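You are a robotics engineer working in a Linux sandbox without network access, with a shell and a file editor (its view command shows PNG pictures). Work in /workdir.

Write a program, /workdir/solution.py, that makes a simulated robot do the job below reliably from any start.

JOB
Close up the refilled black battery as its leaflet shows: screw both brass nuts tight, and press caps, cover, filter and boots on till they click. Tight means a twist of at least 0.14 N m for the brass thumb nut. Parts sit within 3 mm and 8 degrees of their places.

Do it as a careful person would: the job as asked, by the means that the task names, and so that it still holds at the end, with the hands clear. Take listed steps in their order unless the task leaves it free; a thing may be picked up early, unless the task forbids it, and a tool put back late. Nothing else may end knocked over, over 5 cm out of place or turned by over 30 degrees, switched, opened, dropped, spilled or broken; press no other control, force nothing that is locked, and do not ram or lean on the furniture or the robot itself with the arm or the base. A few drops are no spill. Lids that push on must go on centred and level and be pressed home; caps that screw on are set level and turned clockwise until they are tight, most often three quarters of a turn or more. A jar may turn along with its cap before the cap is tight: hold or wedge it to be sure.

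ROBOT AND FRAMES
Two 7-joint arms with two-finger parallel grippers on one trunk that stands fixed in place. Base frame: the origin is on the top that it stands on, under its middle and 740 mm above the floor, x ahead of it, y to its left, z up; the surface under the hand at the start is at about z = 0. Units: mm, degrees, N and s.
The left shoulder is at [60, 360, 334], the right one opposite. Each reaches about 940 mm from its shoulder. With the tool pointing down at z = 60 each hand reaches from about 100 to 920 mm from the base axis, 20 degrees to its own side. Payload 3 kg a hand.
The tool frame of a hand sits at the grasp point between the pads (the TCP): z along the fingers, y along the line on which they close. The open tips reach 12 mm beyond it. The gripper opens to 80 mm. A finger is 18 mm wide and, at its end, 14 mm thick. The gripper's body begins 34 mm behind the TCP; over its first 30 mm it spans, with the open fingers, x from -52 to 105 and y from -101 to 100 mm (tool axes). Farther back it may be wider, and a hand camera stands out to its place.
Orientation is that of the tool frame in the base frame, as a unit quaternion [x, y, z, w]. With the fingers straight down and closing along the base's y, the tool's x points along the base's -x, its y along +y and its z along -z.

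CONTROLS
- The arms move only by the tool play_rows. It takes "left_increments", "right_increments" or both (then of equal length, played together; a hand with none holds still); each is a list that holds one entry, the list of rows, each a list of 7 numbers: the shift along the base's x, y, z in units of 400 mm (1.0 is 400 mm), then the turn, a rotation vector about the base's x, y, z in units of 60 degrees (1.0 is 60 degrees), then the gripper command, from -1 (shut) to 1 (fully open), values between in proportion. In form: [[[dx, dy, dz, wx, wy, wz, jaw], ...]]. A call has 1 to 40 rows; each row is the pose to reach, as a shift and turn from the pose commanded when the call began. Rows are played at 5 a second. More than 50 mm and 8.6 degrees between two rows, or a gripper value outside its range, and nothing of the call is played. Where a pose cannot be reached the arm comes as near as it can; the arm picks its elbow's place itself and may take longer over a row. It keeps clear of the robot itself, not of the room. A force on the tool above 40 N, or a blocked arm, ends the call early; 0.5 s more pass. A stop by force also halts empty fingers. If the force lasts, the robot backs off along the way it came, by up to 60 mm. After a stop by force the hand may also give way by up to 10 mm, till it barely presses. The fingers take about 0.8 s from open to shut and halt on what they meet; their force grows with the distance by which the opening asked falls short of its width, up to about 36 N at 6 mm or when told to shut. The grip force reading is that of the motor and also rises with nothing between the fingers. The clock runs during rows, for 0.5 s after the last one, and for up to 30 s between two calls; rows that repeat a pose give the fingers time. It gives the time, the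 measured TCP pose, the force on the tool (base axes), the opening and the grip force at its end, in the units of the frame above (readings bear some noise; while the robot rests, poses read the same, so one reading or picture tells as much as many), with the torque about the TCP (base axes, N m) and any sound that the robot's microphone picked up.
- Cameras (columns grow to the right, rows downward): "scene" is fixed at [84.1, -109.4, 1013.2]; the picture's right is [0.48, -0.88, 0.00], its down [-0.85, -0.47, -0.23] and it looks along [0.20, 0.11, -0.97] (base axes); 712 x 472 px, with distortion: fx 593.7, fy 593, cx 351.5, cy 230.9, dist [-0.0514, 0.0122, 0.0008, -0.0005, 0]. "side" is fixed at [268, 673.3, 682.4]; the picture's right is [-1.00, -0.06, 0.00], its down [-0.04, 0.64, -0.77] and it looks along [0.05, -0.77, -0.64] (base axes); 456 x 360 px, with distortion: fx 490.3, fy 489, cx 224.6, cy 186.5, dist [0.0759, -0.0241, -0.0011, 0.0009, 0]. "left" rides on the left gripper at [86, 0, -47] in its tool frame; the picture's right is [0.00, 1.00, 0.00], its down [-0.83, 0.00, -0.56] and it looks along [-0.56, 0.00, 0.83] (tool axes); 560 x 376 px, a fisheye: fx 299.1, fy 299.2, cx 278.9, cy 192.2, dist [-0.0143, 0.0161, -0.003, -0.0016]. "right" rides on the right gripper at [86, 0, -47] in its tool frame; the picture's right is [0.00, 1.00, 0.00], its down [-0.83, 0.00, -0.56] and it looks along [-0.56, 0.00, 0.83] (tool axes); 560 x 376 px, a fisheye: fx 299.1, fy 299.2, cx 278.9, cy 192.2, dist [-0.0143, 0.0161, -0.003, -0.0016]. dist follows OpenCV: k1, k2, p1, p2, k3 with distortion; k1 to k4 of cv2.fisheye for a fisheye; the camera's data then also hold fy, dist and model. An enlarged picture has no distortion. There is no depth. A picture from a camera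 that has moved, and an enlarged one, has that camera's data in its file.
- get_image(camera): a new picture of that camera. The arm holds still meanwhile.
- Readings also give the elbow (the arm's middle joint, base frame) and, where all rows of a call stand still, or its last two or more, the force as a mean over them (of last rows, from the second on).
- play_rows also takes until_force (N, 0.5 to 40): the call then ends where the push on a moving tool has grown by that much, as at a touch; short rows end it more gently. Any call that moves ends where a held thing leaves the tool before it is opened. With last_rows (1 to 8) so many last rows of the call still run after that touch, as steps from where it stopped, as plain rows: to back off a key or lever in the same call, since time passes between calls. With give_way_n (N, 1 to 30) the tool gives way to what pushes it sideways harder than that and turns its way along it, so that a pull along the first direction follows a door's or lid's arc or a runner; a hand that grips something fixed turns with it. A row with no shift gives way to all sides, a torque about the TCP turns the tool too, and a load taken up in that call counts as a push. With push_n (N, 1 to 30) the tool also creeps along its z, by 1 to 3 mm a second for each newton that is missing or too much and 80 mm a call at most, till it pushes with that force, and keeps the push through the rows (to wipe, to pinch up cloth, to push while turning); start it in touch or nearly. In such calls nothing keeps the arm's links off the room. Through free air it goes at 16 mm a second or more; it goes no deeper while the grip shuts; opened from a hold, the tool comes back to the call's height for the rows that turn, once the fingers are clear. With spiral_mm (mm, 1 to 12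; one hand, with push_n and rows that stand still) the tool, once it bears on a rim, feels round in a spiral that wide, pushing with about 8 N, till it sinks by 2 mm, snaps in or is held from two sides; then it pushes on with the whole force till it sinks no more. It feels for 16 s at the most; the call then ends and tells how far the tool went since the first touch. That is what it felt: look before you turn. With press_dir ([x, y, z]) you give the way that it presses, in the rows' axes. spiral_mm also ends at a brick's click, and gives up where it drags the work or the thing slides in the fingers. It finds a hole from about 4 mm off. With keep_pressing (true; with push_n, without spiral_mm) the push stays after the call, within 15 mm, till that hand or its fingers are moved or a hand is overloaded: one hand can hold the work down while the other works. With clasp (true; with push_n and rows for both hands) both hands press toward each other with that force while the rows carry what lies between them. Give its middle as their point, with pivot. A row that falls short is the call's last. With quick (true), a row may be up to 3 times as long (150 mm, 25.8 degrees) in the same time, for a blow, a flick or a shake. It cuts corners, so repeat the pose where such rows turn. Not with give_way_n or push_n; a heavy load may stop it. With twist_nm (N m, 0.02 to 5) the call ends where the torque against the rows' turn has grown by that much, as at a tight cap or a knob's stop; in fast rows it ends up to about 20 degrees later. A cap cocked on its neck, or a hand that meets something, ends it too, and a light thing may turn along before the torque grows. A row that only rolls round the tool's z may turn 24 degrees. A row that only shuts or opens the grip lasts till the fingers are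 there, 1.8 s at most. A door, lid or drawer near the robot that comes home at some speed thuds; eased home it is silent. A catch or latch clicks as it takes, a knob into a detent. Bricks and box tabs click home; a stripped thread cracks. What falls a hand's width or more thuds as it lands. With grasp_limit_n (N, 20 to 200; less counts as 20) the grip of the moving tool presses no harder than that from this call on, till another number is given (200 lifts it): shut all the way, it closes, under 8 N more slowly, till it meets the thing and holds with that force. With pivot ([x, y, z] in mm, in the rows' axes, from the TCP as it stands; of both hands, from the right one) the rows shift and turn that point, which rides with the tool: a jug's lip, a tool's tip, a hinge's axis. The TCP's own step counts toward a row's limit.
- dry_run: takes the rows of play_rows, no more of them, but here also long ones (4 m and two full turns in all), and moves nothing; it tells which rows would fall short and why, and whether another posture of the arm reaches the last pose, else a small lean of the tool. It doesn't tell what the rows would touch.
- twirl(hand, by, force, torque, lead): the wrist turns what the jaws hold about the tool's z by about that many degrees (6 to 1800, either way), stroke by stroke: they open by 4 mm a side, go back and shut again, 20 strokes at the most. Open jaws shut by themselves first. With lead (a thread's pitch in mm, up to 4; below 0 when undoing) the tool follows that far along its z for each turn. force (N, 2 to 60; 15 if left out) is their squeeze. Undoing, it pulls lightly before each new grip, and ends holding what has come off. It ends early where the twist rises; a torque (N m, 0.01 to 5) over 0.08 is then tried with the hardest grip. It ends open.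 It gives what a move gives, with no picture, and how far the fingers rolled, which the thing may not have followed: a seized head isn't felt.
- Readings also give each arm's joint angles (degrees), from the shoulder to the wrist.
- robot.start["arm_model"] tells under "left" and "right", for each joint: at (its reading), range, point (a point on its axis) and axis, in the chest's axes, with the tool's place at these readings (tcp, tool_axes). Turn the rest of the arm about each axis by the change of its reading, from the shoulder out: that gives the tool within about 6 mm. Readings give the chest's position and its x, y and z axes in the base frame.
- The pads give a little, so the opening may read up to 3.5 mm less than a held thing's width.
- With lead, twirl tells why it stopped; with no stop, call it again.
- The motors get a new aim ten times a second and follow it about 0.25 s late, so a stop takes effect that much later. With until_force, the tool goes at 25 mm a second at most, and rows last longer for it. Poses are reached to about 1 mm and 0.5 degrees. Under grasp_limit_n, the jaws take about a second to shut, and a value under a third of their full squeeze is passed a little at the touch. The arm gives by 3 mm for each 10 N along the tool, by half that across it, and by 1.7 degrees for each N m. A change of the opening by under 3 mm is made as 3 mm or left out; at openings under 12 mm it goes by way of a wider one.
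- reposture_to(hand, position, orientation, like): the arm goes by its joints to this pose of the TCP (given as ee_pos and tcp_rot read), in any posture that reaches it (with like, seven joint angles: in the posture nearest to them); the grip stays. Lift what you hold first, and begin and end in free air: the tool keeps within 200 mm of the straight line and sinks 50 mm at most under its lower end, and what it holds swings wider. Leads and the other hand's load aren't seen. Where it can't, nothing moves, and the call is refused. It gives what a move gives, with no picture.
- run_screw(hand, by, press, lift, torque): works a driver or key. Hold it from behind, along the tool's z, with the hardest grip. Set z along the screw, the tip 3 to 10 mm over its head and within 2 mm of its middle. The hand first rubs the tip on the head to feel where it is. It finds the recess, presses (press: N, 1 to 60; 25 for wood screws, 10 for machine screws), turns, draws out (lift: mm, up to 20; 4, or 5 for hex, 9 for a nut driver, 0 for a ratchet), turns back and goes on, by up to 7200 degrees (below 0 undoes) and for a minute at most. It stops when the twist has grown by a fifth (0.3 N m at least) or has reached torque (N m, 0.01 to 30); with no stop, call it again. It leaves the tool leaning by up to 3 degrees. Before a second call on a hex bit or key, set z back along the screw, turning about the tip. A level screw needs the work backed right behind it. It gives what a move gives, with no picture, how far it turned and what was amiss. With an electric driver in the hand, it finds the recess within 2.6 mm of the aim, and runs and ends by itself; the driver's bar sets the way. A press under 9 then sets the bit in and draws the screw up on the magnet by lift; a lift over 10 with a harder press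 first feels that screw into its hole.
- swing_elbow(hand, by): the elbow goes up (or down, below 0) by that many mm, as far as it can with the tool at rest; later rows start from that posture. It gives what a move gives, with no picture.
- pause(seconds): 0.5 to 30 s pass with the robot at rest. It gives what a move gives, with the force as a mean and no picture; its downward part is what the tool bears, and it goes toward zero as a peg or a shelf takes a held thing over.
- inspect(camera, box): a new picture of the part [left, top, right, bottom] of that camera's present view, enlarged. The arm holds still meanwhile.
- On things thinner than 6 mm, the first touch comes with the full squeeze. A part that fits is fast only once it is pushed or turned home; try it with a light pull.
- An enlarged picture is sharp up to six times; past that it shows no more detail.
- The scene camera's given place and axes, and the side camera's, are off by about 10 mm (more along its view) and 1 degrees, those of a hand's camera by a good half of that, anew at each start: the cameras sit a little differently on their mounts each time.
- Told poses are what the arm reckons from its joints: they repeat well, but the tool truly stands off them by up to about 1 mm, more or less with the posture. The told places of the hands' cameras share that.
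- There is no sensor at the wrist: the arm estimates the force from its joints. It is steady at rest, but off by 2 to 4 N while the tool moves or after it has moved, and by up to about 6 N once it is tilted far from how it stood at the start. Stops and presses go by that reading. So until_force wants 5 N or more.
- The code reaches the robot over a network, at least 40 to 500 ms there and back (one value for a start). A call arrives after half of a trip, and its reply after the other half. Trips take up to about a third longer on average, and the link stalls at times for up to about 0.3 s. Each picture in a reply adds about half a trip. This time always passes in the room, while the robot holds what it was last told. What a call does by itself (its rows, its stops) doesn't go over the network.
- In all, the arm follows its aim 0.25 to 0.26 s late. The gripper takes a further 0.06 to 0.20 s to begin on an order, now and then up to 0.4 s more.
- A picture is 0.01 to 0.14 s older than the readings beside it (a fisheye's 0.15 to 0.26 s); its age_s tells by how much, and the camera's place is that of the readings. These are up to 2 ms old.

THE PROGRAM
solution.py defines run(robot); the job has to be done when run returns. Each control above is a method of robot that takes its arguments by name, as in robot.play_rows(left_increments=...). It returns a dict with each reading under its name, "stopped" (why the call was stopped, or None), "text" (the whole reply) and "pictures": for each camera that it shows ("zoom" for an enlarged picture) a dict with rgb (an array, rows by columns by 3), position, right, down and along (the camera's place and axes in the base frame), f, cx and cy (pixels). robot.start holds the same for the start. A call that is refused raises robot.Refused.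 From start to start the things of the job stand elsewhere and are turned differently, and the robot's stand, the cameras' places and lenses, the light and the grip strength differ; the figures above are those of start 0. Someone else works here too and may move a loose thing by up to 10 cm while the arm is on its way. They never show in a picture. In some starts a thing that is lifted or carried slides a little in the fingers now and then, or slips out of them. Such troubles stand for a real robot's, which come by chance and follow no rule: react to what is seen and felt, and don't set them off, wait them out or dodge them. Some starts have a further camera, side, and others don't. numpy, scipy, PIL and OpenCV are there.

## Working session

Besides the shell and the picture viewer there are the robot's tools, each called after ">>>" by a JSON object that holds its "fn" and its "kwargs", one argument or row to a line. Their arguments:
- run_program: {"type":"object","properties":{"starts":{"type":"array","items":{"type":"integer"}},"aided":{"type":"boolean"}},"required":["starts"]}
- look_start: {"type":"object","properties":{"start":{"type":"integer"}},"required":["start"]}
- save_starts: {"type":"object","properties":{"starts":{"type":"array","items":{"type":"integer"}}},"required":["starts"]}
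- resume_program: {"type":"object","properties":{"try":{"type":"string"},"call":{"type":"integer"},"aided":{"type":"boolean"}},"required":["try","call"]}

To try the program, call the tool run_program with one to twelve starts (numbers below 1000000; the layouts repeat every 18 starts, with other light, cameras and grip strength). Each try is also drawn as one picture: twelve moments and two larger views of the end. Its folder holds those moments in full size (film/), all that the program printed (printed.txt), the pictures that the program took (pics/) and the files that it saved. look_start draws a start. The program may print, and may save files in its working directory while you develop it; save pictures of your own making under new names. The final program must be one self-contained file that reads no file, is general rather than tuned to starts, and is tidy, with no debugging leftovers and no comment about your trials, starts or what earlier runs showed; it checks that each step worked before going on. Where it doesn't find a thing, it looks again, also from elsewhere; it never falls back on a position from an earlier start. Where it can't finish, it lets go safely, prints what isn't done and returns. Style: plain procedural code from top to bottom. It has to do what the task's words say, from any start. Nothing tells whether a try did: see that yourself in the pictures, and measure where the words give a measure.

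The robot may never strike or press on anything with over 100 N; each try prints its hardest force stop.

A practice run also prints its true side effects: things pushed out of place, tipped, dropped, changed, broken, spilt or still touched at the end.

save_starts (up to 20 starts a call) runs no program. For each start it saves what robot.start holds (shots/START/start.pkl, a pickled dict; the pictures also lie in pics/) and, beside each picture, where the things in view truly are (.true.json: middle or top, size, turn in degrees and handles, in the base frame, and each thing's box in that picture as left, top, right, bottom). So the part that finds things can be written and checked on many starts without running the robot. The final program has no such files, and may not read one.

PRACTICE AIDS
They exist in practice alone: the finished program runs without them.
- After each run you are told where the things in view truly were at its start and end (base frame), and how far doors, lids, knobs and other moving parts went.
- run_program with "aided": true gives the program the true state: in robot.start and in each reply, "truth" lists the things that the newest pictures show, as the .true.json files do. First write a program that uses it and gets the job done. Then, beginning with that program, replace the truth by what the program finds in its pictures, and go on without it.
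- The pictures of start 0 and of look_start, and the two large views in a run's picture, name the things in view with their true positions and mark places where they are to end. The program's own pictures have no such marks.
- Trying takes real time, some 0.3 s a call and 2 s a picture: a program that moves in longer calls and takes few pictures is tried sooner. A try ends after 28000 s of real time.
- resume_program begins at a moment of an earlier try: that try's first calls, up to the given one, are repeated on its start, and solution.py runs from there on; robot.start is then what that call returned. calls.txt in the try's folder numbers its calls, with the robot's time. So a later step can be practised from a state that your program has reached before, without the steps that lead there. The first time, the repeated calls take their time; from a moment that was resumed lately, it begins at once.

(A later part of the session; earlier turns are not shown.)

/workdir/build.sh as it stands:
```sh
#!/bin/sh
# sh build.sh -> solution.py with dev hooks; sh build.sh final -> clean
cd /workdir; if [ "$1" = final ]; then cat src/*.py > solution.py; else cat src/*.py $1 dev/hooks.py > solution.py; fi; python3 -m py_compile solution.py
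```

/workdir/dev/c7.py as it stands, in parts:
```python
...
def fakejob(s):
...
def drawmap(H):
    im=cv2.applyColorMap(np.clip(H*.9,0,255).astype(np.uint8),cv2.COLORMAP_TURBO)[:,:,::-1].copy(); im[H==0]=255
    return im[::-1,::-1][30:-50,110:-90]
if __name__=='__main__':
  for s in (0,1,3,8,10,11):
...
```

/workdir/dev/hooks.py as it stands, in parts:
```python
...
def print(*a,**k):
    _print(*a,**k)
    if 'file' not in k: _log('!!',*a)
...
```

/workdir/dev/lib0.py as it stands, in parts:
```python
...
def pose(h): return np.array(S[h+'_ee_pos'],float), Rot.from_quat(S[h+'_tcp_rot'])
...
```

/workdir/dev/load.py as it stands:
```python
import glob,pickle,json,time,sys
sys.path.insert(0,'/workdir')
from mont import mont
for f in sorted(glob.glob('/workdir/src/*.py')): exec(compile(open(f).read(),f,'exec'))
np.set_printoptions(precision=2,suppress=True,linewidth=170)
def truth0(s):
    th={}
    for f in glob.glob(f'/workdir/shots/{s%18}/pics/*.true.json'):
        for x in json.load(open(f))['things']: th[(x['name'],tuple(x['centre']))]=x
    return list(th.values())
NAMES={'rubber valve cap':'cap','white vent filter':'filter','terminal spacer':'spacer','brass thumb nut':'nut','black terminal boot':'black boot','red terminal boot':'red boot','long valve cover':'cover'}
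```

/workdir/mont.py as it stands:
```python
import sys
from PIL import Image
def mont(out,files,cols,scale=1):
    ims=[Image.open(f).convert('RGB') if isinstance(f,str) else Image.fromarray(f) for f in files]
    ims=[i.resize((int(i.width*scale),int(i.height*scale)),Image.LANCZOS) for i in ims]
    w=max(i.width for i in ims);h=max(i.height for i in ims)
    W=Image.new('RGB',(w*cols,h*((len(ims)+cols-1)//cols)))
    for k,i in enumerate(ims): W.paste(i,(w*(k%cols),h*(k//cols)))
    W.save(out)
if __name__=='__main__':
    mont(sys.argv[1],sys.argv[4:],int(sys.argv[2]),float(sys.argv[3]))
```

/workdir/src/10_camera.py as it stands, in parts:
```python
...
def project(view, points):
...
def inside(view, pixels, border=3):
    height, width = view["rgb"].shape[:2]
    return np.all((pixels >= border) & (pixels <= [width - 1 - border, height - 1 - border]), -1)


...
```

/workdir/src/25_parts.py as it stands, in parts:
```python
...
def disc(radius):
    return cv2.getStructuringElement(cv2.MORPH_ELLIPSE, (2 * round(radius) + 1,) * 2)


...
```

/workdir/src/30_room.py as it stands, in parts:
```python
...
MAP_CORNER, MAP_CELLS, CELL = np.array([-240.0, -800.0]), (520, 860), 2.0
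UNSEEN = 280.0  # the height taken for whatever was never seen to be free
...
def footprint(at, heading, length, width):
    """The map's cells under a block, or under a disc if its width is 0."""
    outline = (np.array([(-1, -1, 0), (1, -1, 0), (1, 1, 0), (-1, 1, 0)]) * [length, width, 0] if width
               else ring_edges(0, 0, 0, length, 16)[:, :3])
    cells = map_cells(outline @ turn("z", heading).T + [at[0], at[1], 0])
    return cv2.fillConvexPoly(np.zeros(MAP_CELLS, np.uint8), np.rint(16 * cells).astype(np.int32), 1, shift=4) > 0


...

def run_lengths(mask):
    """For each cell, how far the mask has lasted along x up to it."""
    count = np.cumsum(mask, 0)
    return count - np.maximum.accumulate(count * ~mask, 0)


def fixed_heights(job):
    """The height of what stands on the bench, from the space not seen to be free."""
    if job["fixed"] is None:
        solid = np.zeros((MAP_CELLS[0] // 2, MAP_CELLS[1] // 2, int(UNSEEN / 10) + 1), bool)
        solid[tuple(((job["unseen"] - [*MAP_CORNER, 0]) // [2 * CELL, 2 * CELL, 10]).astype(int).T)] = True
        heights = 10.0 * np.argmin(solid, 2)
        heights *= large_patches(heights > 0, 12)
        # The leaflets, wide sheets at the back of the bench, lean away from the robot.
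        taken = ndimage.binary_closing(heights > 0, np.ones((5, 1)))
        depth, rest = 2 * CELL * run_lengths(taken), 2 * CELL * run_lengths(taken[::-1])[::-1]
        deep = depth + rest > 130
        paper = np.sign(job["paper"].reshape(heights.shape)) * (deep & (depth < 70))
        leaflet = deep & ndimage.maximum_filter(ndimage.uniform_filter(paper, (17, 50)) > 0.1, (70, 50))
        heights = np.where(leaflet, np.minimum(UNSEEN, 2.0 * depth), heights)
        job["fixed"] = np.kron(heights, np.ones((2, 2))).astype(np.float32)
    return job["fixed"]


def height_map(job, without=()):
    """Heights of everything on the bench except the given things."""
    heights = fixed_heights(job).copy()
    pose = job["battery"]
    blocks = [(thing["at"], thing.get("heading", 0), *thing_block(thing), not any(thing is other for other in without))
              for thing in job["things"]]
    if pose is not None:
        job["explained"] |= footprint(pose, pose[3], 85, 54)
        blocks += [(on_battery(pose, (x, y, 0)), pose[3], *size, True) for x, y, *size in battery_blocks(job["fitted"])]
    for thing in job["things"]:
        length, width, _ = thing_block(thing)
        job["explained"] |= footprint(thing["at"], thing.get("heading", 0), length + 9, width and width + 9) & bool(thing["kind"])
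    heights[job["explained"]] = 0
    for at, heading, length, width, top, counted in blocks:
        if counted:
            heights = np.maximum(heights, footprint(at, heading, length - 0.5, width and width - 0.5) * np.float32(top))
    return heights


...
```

View /workdir/pics/m.png

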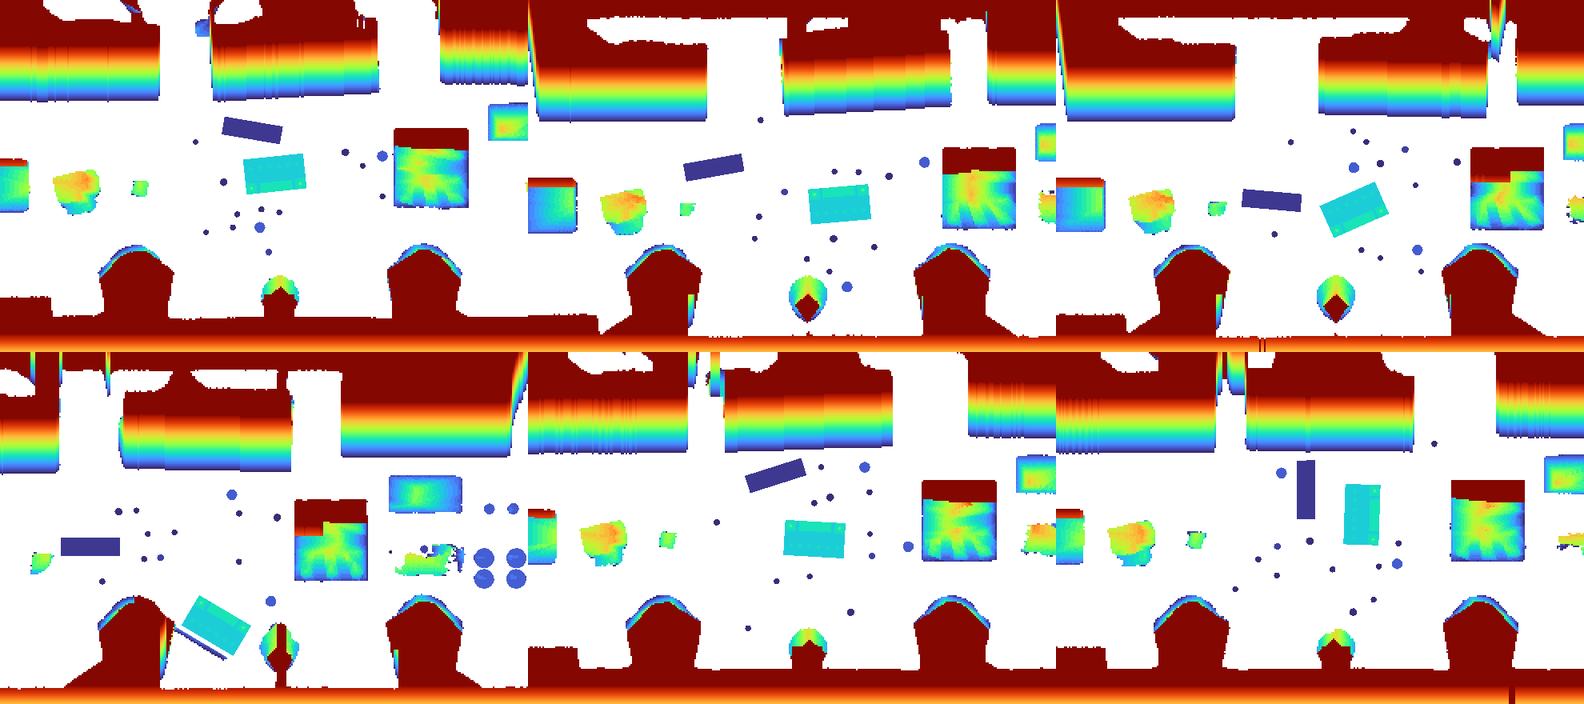

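```bash
cd /workdir && python3 - <<'E'
p='src/30_room.py'; s=open(p).read()
a=s.index('def run_lengths'); b=s.index('def fixed_heights')
s=s[:a]+'''def run_sums(values, mask):
    """For each cell, the sum of the values along x for as long as the mask has lasted."""
    total = np.cumsum(values, 0)
    return total - np.maximum.accumulate(total * ~mask, 0)


'''+s[b:]
a=s.index("        taken = ndimage"); b=s.index("        job[\"fixed\"] = np.kron")
s=s[:a]+'''        taken = ndimage.binary_closing(heights > 0, np.ones((5, 1)), border_value=1)
        depth, rest = (2 * CELL * run_sums(taken[::way], taken[::way])[::way] for way in (1, -1))
        front = (depth + rest > 130) & (depth < 70) & ~np.logical_and.accumulate(taken, 0)
        paper = ndimage.uniform_filter(np.sign(job["paper"].reshape(heights.shape)) * front, (35, 50))
        leaflet = run_sums(front & (paper > 0.08), taken) > 0
        heights = np.where(leaflet, np.minimum(UNSEEN, 2.0 * depth), heights)
'''+s[b:]
open(p,'w').write(s)
E
cat > dev/c9.py <<'E'
from c7 import *
ims=[]
for s in (0,3,8,10):
    job=fakejob(s); H=height_map(job); ims.append(drawmap(H)[:376*2,:560*2][::1,::1])
    ims[-1]=cv2.resize(ims[-1],(560,376))
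    I,J=np.nonzero((H>0)&(H<270)); P=np.stack([MAP_CORNER[0]+I*CELL,MAP_CORNER[1]+J*CELL,H[I,J]],1); P=P[(P[:,0]<430)&(P[:,0]>150)]
    V=[v for v in pickle.load(open(f'dev/views{s}.pkl','rb')) if v['tag']=='sf']
    for v in (V[4],V[10]):
        m=np.zeros(v['rgb'].shape[:2],np.uint8)
        for k in np.linspace(0,1,30):
            uv=project(v,P*[1,1,k]); uv=uv[inside(v,uv,1)].round().astype(int); m[uv[:,1],uv[:,0]]=1
        m=cv2.morphologyEx(m,cv2.MORPH_CLOSE,disc(2)); a=v['rgb'].copy(); cv2.drawContours(a,cv2.findContours(m,cv2.RETR_EXTERNAL,cv2.CHAIN_APPROX_NONE)[0],-1,(255,0,255),1); ims.append(a)
mont('pics/m.png',ims,3,1.1)
E
python3 dev/c9.py
```

```text
(no output)
```

View /workdir/pics/m.png

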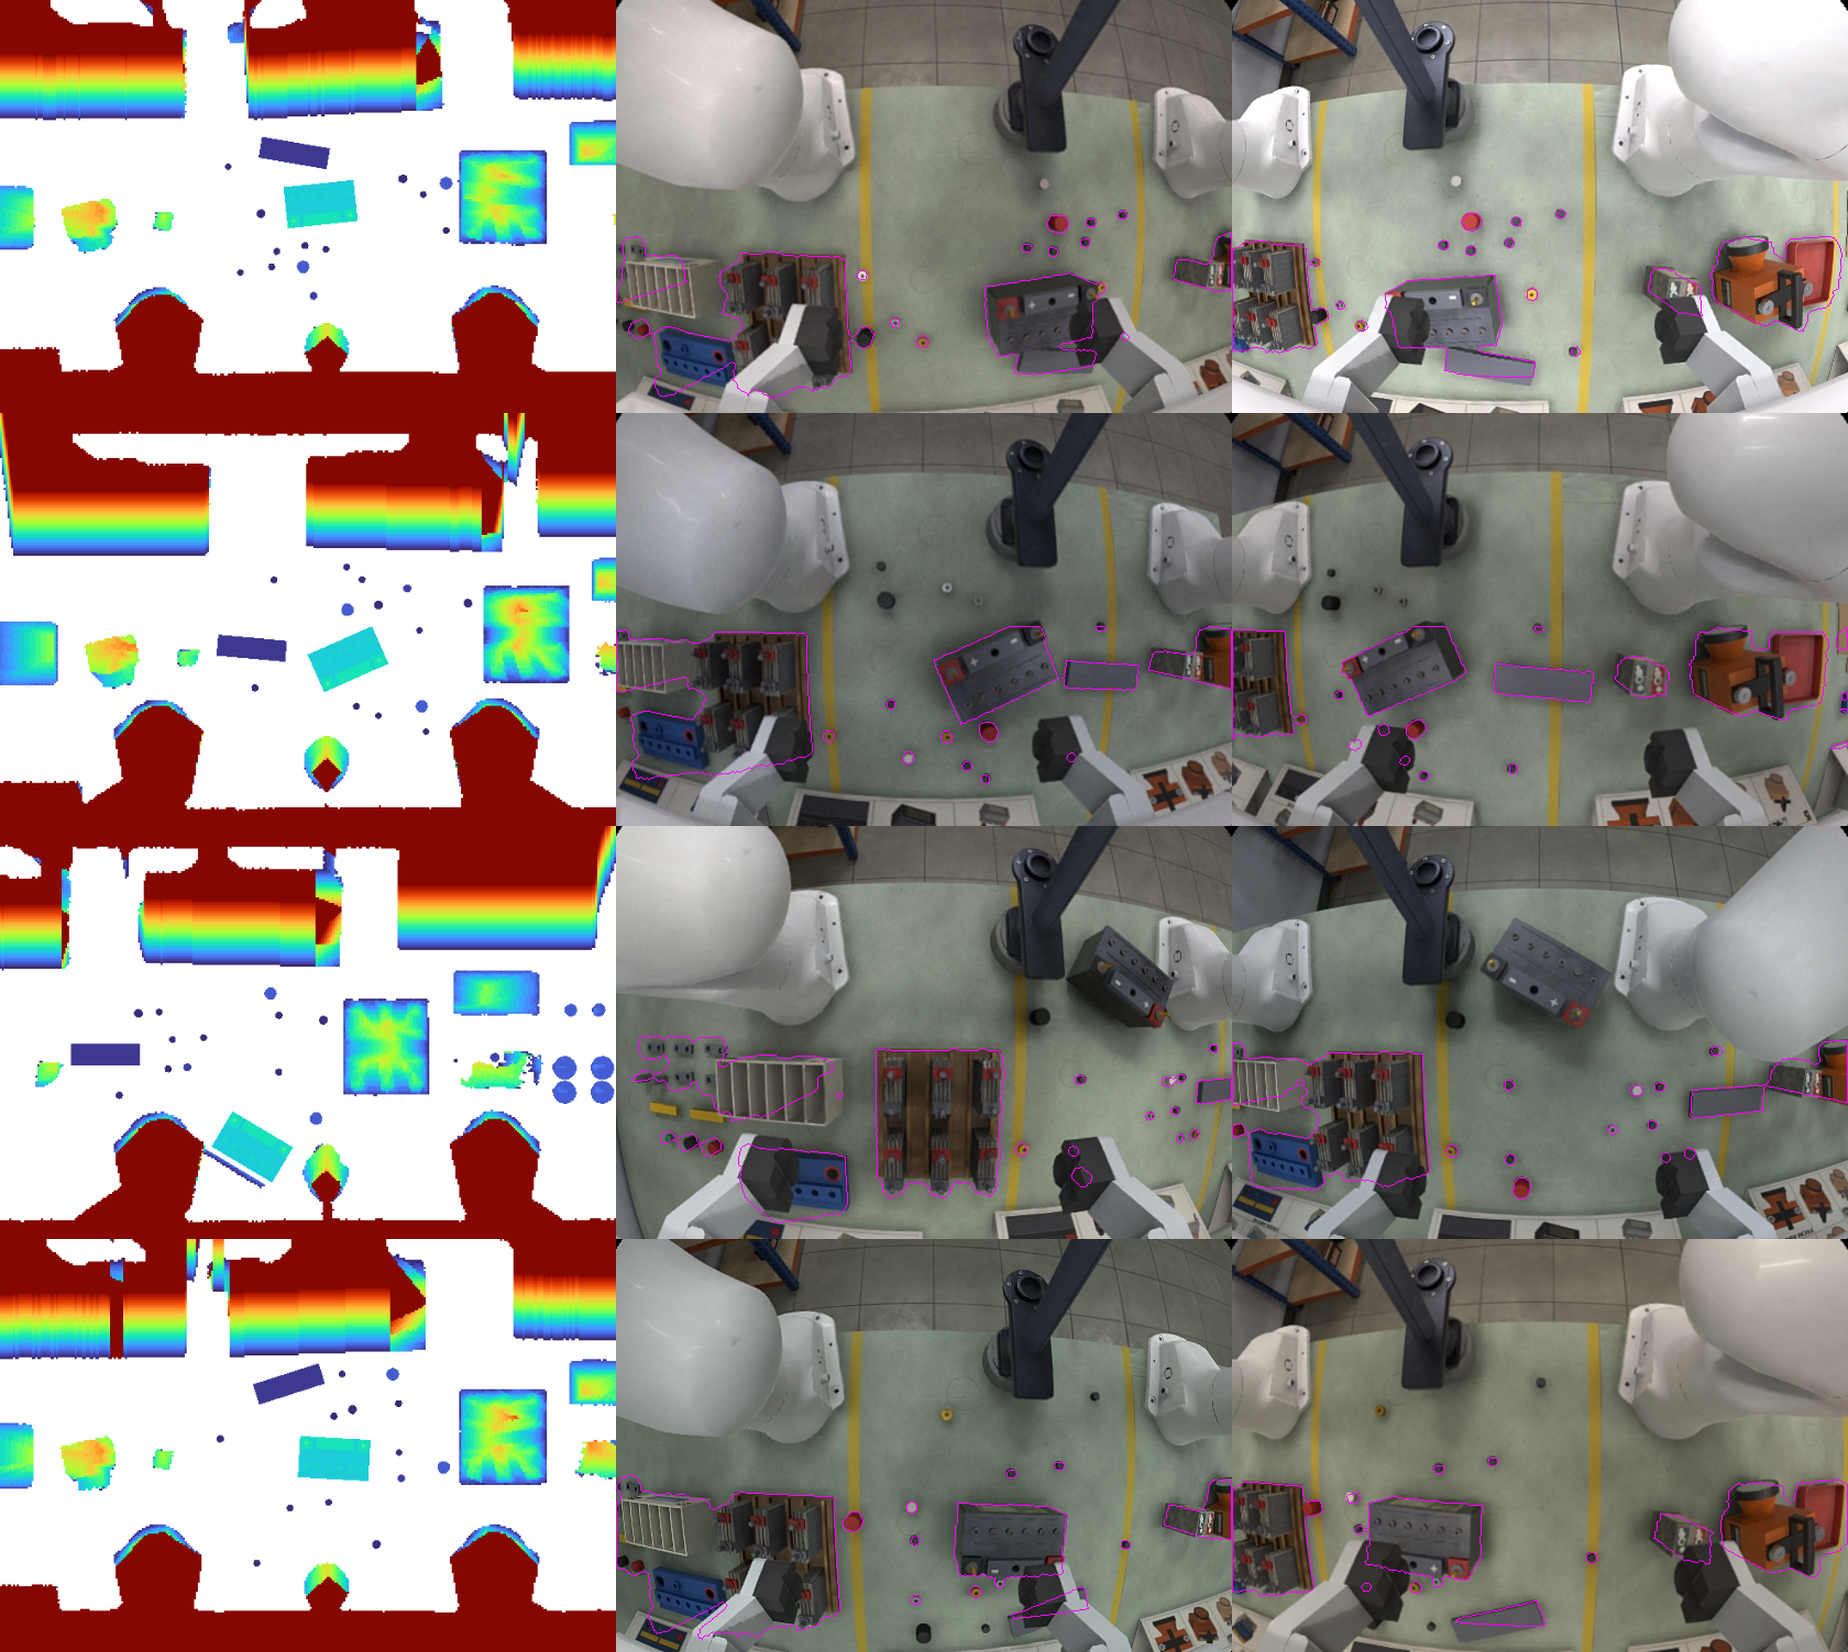

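```bash
cd /workdir && python3 - <<'E'
p='src/30_room.py'; s=open(p).read()
s=s.replace("leaflet = run_sums(front & (paper > 0.08), taken) > 0","leaflet = run_sums(front & (ndimage.maximum_filter(paper, (1, 50)) > 0.08), taken) > 0")
s=s.replace("heights = np.where(leaflet, np.minimum(UNSEEN, 2.0 * depth), heights)","heights = np.where(leaflet, np.minimum(UNSEEN, 2.0 * depth), ndimage.maximum_filter(heights * ~leaflet, 3))")
s=s.replace("footprint(pose, pose[3], 85, 54)","footprint(pose, pose[3], 96, 66)").replace("length + 9, width and width + 9","length + 13, width and width + 13")
open(p,'w').write(s)
E
sh build.sh
```

```text
(no output)
```

>>> {"fn": "run_program", "kwargs": {
  "starts": [6,14],
  "aided": true
}}

```text
start 6: the program ran to its end; ended at 474 s after 220 calls; force stops 0; side effects: sb cap4 is still touched; picture: runs/009_start6/film.png
truly, at the start (base frame, mm): refilled battery middle [323.0, 9.0, 58.0], turned 94.0 degrees; terminal spacer middle [220.0, 103.0, 5.0], turned -75.0 degrees; terminal spacer middle [414.0, 48.0, 5.0], turned -156.0 degrees; rubber valve cap middle [185.0, -53.0, 6.0], turned -152.0 degrees; rubber valve cap middle [258.0, 188.0, 6.0], turned -165.0 degrees; rubber valve cap middle [414.0, -19.0, 6.0], turned -170.0 degrees; rubber valve cap middle [349.0, -125.0, 6.0], turned 113.0 degrees; rubber valve cap middle [260.0, 229.0, 6.0], turned -25.0 degrees; rubber valve cap middle [226.0, 184.0, 6.0], turned 84.0 degrees; long valve cover middle [405.0, 200.0, 7.0], turned -98.0 degrees; white vent filter middle [146.0, -130.0, 9.0], turned -132.0 degrees; brass thumb nut middle [462.0, 88.0, 6.0], turned -145.0 degrees; brass thumb nut middle [235.0, -168.0, 6.0], turned 104.0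 degrees; red terminal boot middle [171.0, -4.0, 15.0], turned 0.0 degrees; black terminal boot middle [226.0, -28.0, 15.0], turned 165.0 degrees; leaflet middle [609.0, -69.0, 133.0], turned -84.0 degrees
truly, at the end (base frame, mm): refilled battery middle [327.0, 10.0, 58.0], turned 97.0 degrees; terminal spacer middle [220.0, 103.0, 5.0], turned -75.0 degrees; terminal spacer middle [414.0, 48.0, 5.0], turned -156.0 degrees; rubber valve cap middle [185.0, -53.0, 6.0], turned -152.0 degrees; rubber valve cap middle [258.0, 188.0, 6.0], turned -165.0 degrees; rubber valve cap middle [414.0, -19.0, 6.0], turned -170.0 degrees; rubber valve cap middle [349.0, -125.0, 6.0], turned 113.0 degrees; rubber valve cap middle [420.0, -520.0, 551.0], turned -144.0 degrees; rubber valve cap middle [226.0, 184.0, 6.0], turned 84.0 degrees; long valve cover middle [405.0, 200.0, 7.0], turned -98.0 degrees; white vent filter middle [146.0, -130.0, 9.0], turned -132.0 degrees; brass thumb nut middle [462.0, 88.0, 6.0], turned -145.0 degrees; brass thumb nut middle [235.0, -168.0, 6.0], turned 104.0 degrees; red terminal boot middle [171.0, -4.0, 15.0], turned 0.0 degrees; black terminal boot middle [226.0, -28.0, 15.0], turned 165.0 degrees; lantern handle middle [278.0, 510.0, 147.0], turned -78.0 degrees
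cap: the cap does not go onto its place
cap: the cap does not go onto its place
cap: the cap does not go onto its place
cap: the cap does not go onto its place
Not done: cap, cap, cap, cap, cap, cap, cover, filter, spacer, spacer, nut, nut, black boot, red boot

start 14: the program ran to its end; ended at 559 s after 221 calls; force stops 1, the hardest at 40 N; side effects: sb cap1 is still touched; picture: runs/009_start14/film.png
truly, at the start (base frame, mm): refilled battery middle [298.0, -20.0, 58.0], turned -90.0 degrees; terminal spacer middle [219.0, 86.0, 5.0], turned 131.0 degrees; terminal spacer middle [399.0, -194.0, 5.0], turned -58.0 degrees; rubber valve cap middle [269.0, 164.0, 6.0], turned 148.0 degrees; rubber valve cap middle [236.0, 239.0, 6.0], turned -2.0 degrees; rubber valve cap middle [408.0, 25.0, 6.0], turned 53.0 degrees; rubber valve cap middle [218.0, 131.0, 6.0], turned -122.0 degrees; rubber valve cap middle [249.0, -143.0, 6.0], turned -48.0 degrees; rubber valve cap middle [435.0, 171.0, 6.0], turned 19.0 degrees; long valve cover middle [365.0, 205.0, 7.0], turned 77.0 degrees; white vent filter middle [168.0, -90.0, 9.0], turned 133.0 degrees; brass thumb nut middle [385.0, 99.0, 6.0], turned -145.0 degrees; brass thumb nut middle [189.0, -175.0, 6.0], turned 137.0 degrees; red terminal boot middle [295.0, -180.0, 15.0], turned 78.0 degrees; black terminal boot middle [418.0, -137.0, 15.0], turned -4.0 degrees; leaflet middle [602.0, -21.0, 133.0], turned -89.0 degrees
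truly, at the end (base frame, mm): refilled battery middle [300.0, -18.0, 58.0], turned -92.0 degrees; terminal spacer middle [219.0, 86.0, 5.0], turned 131.0 degrees; terminal spacer middle [399.0, -194.0, 5.0], turned -58.0 degrees; rubber valve cap middle [269.0, 164.0, 6.0], turned 148.0 degrees; rubber valve cap middle [420.0, -520.0, 550.0], turned 166.0 degrees; rubber valve cap middle [408.0, 25.0, 6.0], turned 53.0 degrees; rubber valve cap middle [205.0, 163.0, 6.0], turned -105.0 degrees; rubber valve cap middle [249.0, -143.0, 6.0], turned -48.0 degrees; rubber valve cap middle [435.0, 171.0, 6.0], turned 19.0 degrees; long valve cover middle [365.0, 205.0, 7.0], turned 77.0 degrees; white vent filter middle [168.0, -90.0, 9.0], turned 133.0 degrees; brass thumb nut middle [385.0, 99.0, 6.0], turned -145.0 degrees; brass thumb nut middle [189.0, -175.0, 6.0], turned 137.0 degrees; red terminal boot middle [295.0, -180.0, 15.0], turned 78.0 degrees; black terminal boot middle [418.0, -137.0, 15.0], turned -4.0 degrees; lantern handle middle [278.0, 510.0, 147.0], turned -78.0 degrees
cap: the cap does not go onto its place
cap: the cap does not go onto its place
cap: the cap does not go onto its place
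cap: the cap does not go onto its place
Not done: cap, cap, cap, cap, cap, cap, cover, filter, spacer, spacer, nut, nut, black boot, red boot
```

```bash
cd /workdir && head -90 runs/009_start6/trace.txt | cut -c1-260 | grep -v look_down | tail -60; tail -1 runs/009_start6/trace.txt
```

```text
  battery [3.2378e+02 9.4600e+00 4.0000e-02 9.3860e+01] 0.95 317
  chose (np.float64(1.8), 'right', [154.0, 158.0, 394.0, 11.0, 34.0], [36, 5, 35, 105, 26, 89, 55])
  battery [214.15  67.03   3.15  61.29] 0.12 306
  things [('cap', 258.0, 189.0), ('cover', 404.0, 201.0), ('cap', 260.0, 230.0), ('nut', 462.0, 88.0), ('spacer', 414.0, 48.0), ('black boot', 226.0, -27.0), ('cap', 185.0, -52.0), ('spacer', 220.0, 104.0), ('cap', 226.0, 186.0), ('red boot', 171.0, -3.0), ('c
58 69.5 go_first_reachable<fetch  r [259.8, 229.7, 94.3] F [0.2, 0.0, 0.5] Tz -0.15 w 80.0  
  chose (np.float64(0.0), 'right', [260.0, 230.0, 15.0, 110.0, 0.0], [39, 38, 34, 109, -32, 42, -19])
59 71.1 set_jaw<pick_up  r [259.7, 229.7, 94.4] F [0.4, 0.0, 0.4] Tz -0.15 w 22.5  
  sight cap [259.9 229.4]
61 75.1 lower<pick_up  r [260.0, 229.7, 23.8] F [0.6, -0.6, 1.3] Tz -0.03 w 22.5  
62 76.7 lower<pick_up  r [259.7, 230.0, 15.6] F [0.8, -0.1, 1.7] Tz -0.07 w 22.5  
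63 77.9 set_jaw<pick_up  r [259.8, 228.7, 15.3] F [1.5, 0.1, 1.1] Tz -0.08 w 7.4  
64 79.5 pick_up<fetch  r [260.4, 229.9, 95.0] F [1.5, 0.0, -0.2] Tz -0.06 w 7.4  
66 82.7 go_first_reachable<go_over_seat  r [346.7, -47.3, 157.1] F [1.2, 0.6, 0.7] Tz -0.14 w 7.4  
  chose (np.float64(1.9), 'right', [346.0, -47.0, 97.0, 94.0, 0.0], [8, -3, 40, 152, 4, 30, -49])
  battery [ 3.2311e+02  9.8200e+00 -1.7000e-01  9.3770e+01] 0.94 181
69 84.9 bring_in<fit_part  r [344.9, -47.0, 115.9] F [0.9, -0.3, 1.4] Tz -0.02 w 7.4  
70 86.3 bring_in<fit_part  r [346.3, -47.0, 107.0] F [1.7, 0.3, 1.7] Tz 0.07 w 7.4  
71 88.0 bring_in<fit_part  r [345.8, -46.6, 102.7] F [0.3, -0.7, 0.6] Tz -0.08 w 7.4  stopped in row 6 (right hand): TOUCH
72 105.0 bring_in<fit_part  r [347.4, -49.3, 102.4] F [6.4, 1.8, 7.9] Tz 0.02 w 7.4 {'push_n': 8, 'spiral_mm': 3} the right tool went since the first touch: [1.3, -2.7, 0.0]
73 106.4 bring_in<fit_part  r [342.4, -48.7, 113.3] F [0.1, -0.2, 1.0] Tz 0.01 w 7.4  
75 108.6 go_first_reachable<go_over_seat  r [346.3, -47.2, 157.1] F [0.8, -0.3, -1.2] Tz 0.0 w 7.4  
  chose (np.float64(1.8), 'right', [346.0, -47.0, 97.0, 94.0, 0.0], [8, -3, 40, 152, 3, 31, -48])
  battery [323.91   9.83  -0.36  94.11] 0.94 180
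78 110.8 bring_in<fit_part  r [347.2, -46.7, 116.3] F [0.7, 0.9, 0.0] Tz 0.03 w 7.4  
79 112.2 bring_in<fit_part  r [346.2, -47.1, 106.5] F [1.0, 0.0, -0.1] Tz 0.0 w 7.4  
80 113.7 bring_in<fit_part  r [346.2, -46.5, 102.5] F [1.3, -0.9, -0.5] Tz 0.04 w 7.4  stopped in row 4 (right hand): TOUCH
81 130.6 bring_in<fit_part  r [343.3, -47.2, 102.1] F [3.8, -2.4, 8.8] Tz -0.06 w 7.4 {'push_n': 8, 'spiral_mm': 3} the right tool went since the first touch: [-3.1, -0.7, 0.0]
82 132.1 bring_in<fit_part  r [345.2, -46.7, 113.0] F [0.8, 0.1, -0.6] Tz -0.06 w 7.4  
84 134.2 go_first_reachable<go_over_seat  r [346.5, -47.2, 157.3] F [1.1, -0.5, -0.7] Tz -0.04 w 7.4  
  chose (np.float64(1.8), 'right', [347.0, -47.0, 97.0, 94.0, 0.0], [8, -3, 40, 152, 4, 30, -49])
  battery [ 3.240e+02  9.720e+00 -2.600e-01  9.426e+01] 0.94 180
87 136.5 bring_in<fit_part  r [347.7, -46.6, 116.4] F [1.2, -0.8, 0.3] Tz 0.11 w 7.4  
88 137.9 bring_in<fit_part  r [346.9, -46.9, 106.2] F [-0.5, -0.4, 1.1] Tz 0.12 w 7.4  
89 139.5 bring_in<fit_part  r [346.7, -46.6, 102.2] F [0.6, 0.0, 1.6] Tz -0.05 w 7.4  stopped in row 5 (right hand): TOUCH
90 156.5 bring_in<fit_part  r [346.0, -43.2, 101.8] F [-0.4, -0.4, 5.7] Tz -0.04 w 7.4 {'push_n': 8, 'spiral_mm': 3} the right tool went since the first touch: [-1.0, 3.4, -0.3]
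91 157.9 bring_in<fit_part  r [347.4, -48.2, 114.2] F [1.3, 0.4, 0.0] Tz 0.14 w 7.4  
!! cap: the cap does not go onto its place
92 159.1 rise<recover  r [347.0, -47.8, 170.5] F [1.2, 1.7, 0.2] Tz -0.08 w 7.4  
94 162.8 go_first_reachable<put_down  r [415.3, -156.2, 50.7] F [0.3, 0.0, 0.4] Tz -0.16 w 7.4  
  chose (np.float64(3.2), 'right', [415.0, -157.0, 16.0, 90.0, 0.0], [6, 17, 19, 152, -25, 13, -42])
95 164.7 put_down<recover  r [414.6, -156.7, 21.7] F [1.5, -0.1, 0.3] Tz 0.02 w 7.4  
96 167.0 put_down<recover  r [415.2, -157.4, 15.5] F [0.8, -0.3, 1.2] Tz 0.02 w 7.4  stopped in row 8 (right hand): TOUCH
97 168.2 set_jaw<let_go  r [415.3, -156.9, 15.5] F [0.4, 0.4, 1.2] Tz 0.0 w 23.5  
98 170.2 put_down<recover  r [415.6, -156.8, 95.6] F [1.7, -0.2, -0.2] Tz 0.05 w 23.5  
100 172.8 go_first_reachable<fetch  r [415.4, -156.8, 95.3] F [1.3, -0.5, -1.3] Tz 0.0 w 23.5  
  chose (np.float64(0.0), 'right', [415.0, -157.0, 15.0, 70.0, 0.0], [0, 8, 27, 154, -10, 19, -34])
101 173.8 set_jaw<pick_up  r [415.4, -156.8, 95.3] F [1.4, -0.6, -1.3] Tz 0.0 w 23.5  
  sight cap [ 415.1 -157.4]
103 177.9 lower<pick_up  r [414.5, -157.6, 23.6] F [2.0, 0.0, 0.6] Tz 0.03 w 23.5  
104 180.0 lower<pick_up  r [414.1, -157.8, 15.1] F [1.5, 0.7, 0.6] Tz -0.16 w 23.5  
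105 181.2 set_jaw<pick_up  r [414.1, -157.8, 15.1] F [1.2, 0.3, 0.5] Tz -0.16 w 7.4  
106 182.8 pick_up<fetch  r [415.7, -157.2, 94.2] F [0.6, 0.5, -0.5] Tz -0.15 w 7.4  
108 185.2 go_first_reachable<go_over_seat  r [347.4, -48.2, 156.8] F [1.1, 0.7, 0.7] Tz -0.1 w 7.4  
  chose (np.float64(2.0), 'right', [347.0, -48.0, 96.0, 94.0, 0.0], [8, -3, 40, 152, 4, 30, -49])
  battery [324.22   9.77  -0.42  94.34] 0.94 180
111 187.4 bring_in<fit_part  r [347.2, -48.1, 115.1] F [0.4, -0.5, 1.8] Tz -0.03 w 7.4  
112 188.8 bring_in<fit_part  r [347.5, -48.0, 106.4] F [1.1, -0.7, -0.4] Tz -0.16 w 7.4  
113 190.6 bring_in<fit_part  r [347.6, -48.7, 101.6] F [-0.1, -0.1, 0.0] Tz 0.15 w 7.6  stopped in row 6 (right hand): TOUCH
114 207.6 bring_in<fit_part  r [348.6, -51.4, 101.5] F [3.5, 1.9, 9.7] Tz -0.08 w 7.6 {'push_n': 8, 'spiral_mm': 3} the right tool went since the first touch: [1.1, -2.8, -0.1]
115 209.0 bring_in<fit_part  r [346.4, -50.3, 113.1] F [1.9, -1.1, 0.1] Tz -0.07 w 7.6  
cpu 32.161762341
```

```bash
cd /workdir && cat dev/e3.py dev/lib1.py; grep -h -B3 -A3 snap runs/00[4-8]*/printed.txt | cut -c1-220 | head -40; cat > dev/rv.py <<'E'
from load import *
def views(run):
    V=pickle.load(open(glob.glob(f'/workdir/runs/{run}')[0]+'/views.pkl','rb'))
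    for v in V: v['rgb']=cv2.imdecode(v.pop('png'),1)
    return V
def draw(v,edges,im=None,c=(0,255,0)):
    im=v['rgb'].copy() if im is None else im
    for p in project(v,edges[:,:3]): cv2.circle(im,tuple((p*16).round().astype(int).tolist()),20,c,-1,cv2.LINE_AA,4)
    return im
def bright(im,g=.6): return (255*(im/255.)**g).astype(np.uint8)
if __name__=='__main__':
    V=[v for v in views(sys.argv[1]) if any(w in v['who'] for w in sys.argv[2].split(','))]
    a,b=(int(sys.argv[3]),int(sys.argv[4])) if len(sys.argv)>3 else (0,10**6)
    V=[v for v in V if a<=v['n']<=b][:24]
    print([(v['n'],v['who'].split('<')[0]) for v in V])
    n=len(V); cols=3 if n<=6 else 4 if n<=12 else 6
    mont('pics/m.png',[cv2.putText(bright(v['rgb'],.75),str(v['n']),(5,25),0,.8,(255,255,0),2) for v in V],cols,{3:.9,4:.7,6:.52}[cols])
E
python3 dev/rv.py 009_start6 sight,bring_in,measure_hold 55 78
```

```text
def run(robot):
    init(robot)
    go('right',[330,-150,250],down(0,0))
    go('left',[330,330,300],down(-90,-56),hold=3); show('left')
    def shot():
        pic=snap('left'); u,v=project(pic,np.array(S['right_ee_pos'])+[0,0,110])[0]
        snap('left',[u-100,v-90,u+100,v+90],tag='hand')
    shot()
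    go('right',None,down(90,0),jaw=14,hold=4); shot()
    go('right',[450,-350,400],down(0,0))
    go('left',[300,0,330],down(0,34),hold=3); snap('left',tag='stand'); 
    go('left',[300,100,300],down(20,64),hold=3); snap('left',[150,60,410,320],tag='stand'); show('left')
    go('left',[300,-100,300],down(-20,64),hold=3); snap('left',[150,60,410,320],tag='stand'); show('left')
    go('left',[400,400,400],down(0,0))
    for p,y in (([21,-100,20],0),([21,-100,20],90),([0,0,100],90),([60,0,30],0),([56,160,120],90),([165,442,15],90),([60,-214,15],90),([-3,-198,15],90),([186,-298,15],0)):
        r=robot.dry_run(right_increments=[rows_to('right',p,down(y,0))])
        print(p,y,{k:v for k,v in r.items() if k not in('truth','pictures','text')},r['text'][:700])
    save()
BAT=np.array([304.6,13.5,0]); BY=96.37
def bat(x,y,z): return Rot.from_euler('z',BY,degrees=True).apply([x,y,z])+BAT
def fine(h,p,R):
    go(h,p,R,hold=2); go(h,p,R,hold=1)
def pick(h,x,y,yaw,w,tip=3,**k):
    R=down(yaw)
    go(h,[*pose(h)[0][:2],190]); go(h,[x,y,190],R,jaw=w+14); fine(h,[x,y,12+tip],R); show(h,'at')
    r=go(h,jaw=0,hold=5,**k); show(h,'grip'); print(extra(r))
    go(h,[x,y,190]); show(h,'up')
def tr(name):
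    print([ (t['centre'],t['yaw'],t['tilt'],t['foot_top_z']) for t in S['truth'] if name in t['name'] and t['centre'][2]>40])
def rep(h,r,tag):
    print(tag,S['t'],S[h+'_ee_pos'],'F',S[h+'_ft_force'],'T',S[h+'_ft_torque'],'w',S[h+'_grip_width'],S[h+'_grip_force'],extra(r))
def zoom(h): snap(h,[215,215,345,345])
def truth(name,near):
    snap('scene'); T=S['truth']; snap('side'); T=T+S['truth']; snap('right'); T=T+S['truth']
    return min([t for t in T if name in t['name']],key=lambda t:np.hypot(t['centre'][0]-near[0],t['centre'][1]-near[1]))
def up(h,d): return go(h,pose(h)[0]+[0,0,d],hold=1)
dn 27.8 [330.0, -42.8, 96.7] F [-0.3, 0.0, 4.1] T [0.06, -0.1, 0.01] w 13.2 35.7 right joints allow a turn about the tool's z of: [160.0, -210.0]
dn 29.1 [330.2, -42.7, 96.6] F [-1.0, -1.5, 8.9] T [0.03, -0.1, 0.01] w 13.2 36.3 right joints allow a turn about the tool's z of: [160.0, -210.0]
dn 30.4 [330.3, -42.8, 96.4] F [-2.9, -3.8, 16.3] T [0.02, -0.05, 0.01] w 13.2 36.1 right joints allow a turn about the tool's z of: [160.0, -210.0]
dn 31.7 [330.1, -43.0, 95.6] F [-4.4, -8.5, 22.3] T [-0.05, -0.2, -0.07] w 13.2 36.1 right joints allow a turn about the tool's z of: [160.0, -210.0] | heard: snap
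dn 33.0 [330.1, -43.0, 95.6] F [-5.2, -9.5, 29.1] T [-0.06, -0.17, -0.06] w 13.2 35.3 right joints allow a turn about the tool's z of: [160.0, -210.0]
STOP stopped in row 3 (right hand): the force on the tool passed its limit at 40 N (the readings are from after the stop); the commanded pose is now the measured one
dn 34.8 [329.7, -42.7, 96.3] F [-0.2, -0.2, 4.4] T [0.14, -0.27, -0.01] w 13.2 36.3 right joints allow a turn about the tool's z of: [160.0, -210.0] | heard: pop | stops so far: 1, the hardest at 40 N | stopped in row 3 
--
[([330.0, -43.0, 87.0], -132.0, 0, [81.0, 92.0]), ([327.0, -19.0, 96.0], -5.0, 0, [90.0, 101.0])]
STOP stopped in row 6 (right hand): the force on the tool changed by as much as was asked; the commanded pose now lies on the row's line, as far along as the tool got
touch 56.3 [327.5, -17.9, 101.6] F [-0.1, 0.0, 0.3] T [-0.06, -0.07, -0.04] w 13.4 36.1 right joints allow a turn about the tool's z of: [210.0, -160.0] | stops so far: 1, the hardest at 40 N | stopped in row 6 (right ha
push 60.2 [327.3, -18.3, 94.9] F [-5.3, -9.3, 29.8] T [-0.07, -0.08, -0.02] w 13.4 35.5 right joints allow a turn about the tool's z of: [210.0, -160.0] | heard: snap | stops so far: 1, the hardest at 40 N
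[([330.0, -43.0, 87.0], -132.0, 0, [81.0, 92.0]), ([328.0, -20.0, 86.0], -7.0, 2, [80.0, 91.0])]
[([330.0, -43.0, 87.0], -132.0, 0, [81.0, 92.0]), ([328.0, -20.0, 87.0], -8.0, 0, [81.0, 92.0])]
--
touch 68.6 [329.8, -42.0, 104.5] F [0.0, 0.1, 2.8] T [0.0, 0.02, 0.01] w 0.0 24.9 stopped in row 7 (right hand): the force on the tool changed by as muc
push 71.9 [330.0, -42.4, 103.0] F [-7.8, -4.7, 25.7] T [-0.02, 0.12, 0.04] w 0.0 24.9 heard: snap
['stopped', 'text', 't', 'left_ee_pos', 'left_tcp_rot', 'left_ft_force', 'left_mean force', 'left_ft_torque', 'left_grip_width', 'left_grip_force', 'left_joint angles', 'left_elbow', 'right_ee_pos', 'right_tcp_rot', 'rig
rest 73.2 [330.1, -42.4, 103.0] F [-7.4, -4.3, 25.6] T [0.01, 0.1, 0.05] w 0.0 24.9 
up 74.3 [329.8, -43.1, 126.4] F [0.6, -0.5, -0.2] T [0.11, 0.01, -0.15] w 0.0 25.2 
--
touch 104.5 [323.7, 15.7, 106.5] F [0.4, -0.9, 0.8] T [0.24, 0.03, 0.0] w 43.3 35.8 
touch 106.0 [323.8, 15.6, 98.0] F [-1.2, -0.3, 1.2] T [0.06, -0.15, -0.08] w 43.3 36.1 
touch 107.4 [323.6, 15.6, 96.6] F [-0.8, -1.1, 0.8] T [0.11, -0.11, -0.06] w 43.3 36.4 stopped in row 3 (right hand): the force on the tool changed by as muc
push 111.3 [323.3, 15.2, 95.3] F [-5.1, -8.1, 26.7] T [0.04, 0.0, -0.06] w 43.3 36.3 heard: snap, snap
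[([324.0, 15.0, 87.0], -84.0, 0, [80.0, 95.0])]
open 113.9 [323.2, 15.1, 95.3] F [-0.3, 0.1, 0.6] T [0.02, -0.06, -0.08] w 48.3 0.0 
up 115.2 [322.7, 15.8, 126.5] F [-0.6, 0.1, 1.7] T [0.05, -0.15, -0.08] w 48.3 0.0 
[(60, 'sight'), (67, 'bring_in'), (68, 'measure_hold'), (76, 'bring_in'), (77, 'measure_hold')]
```

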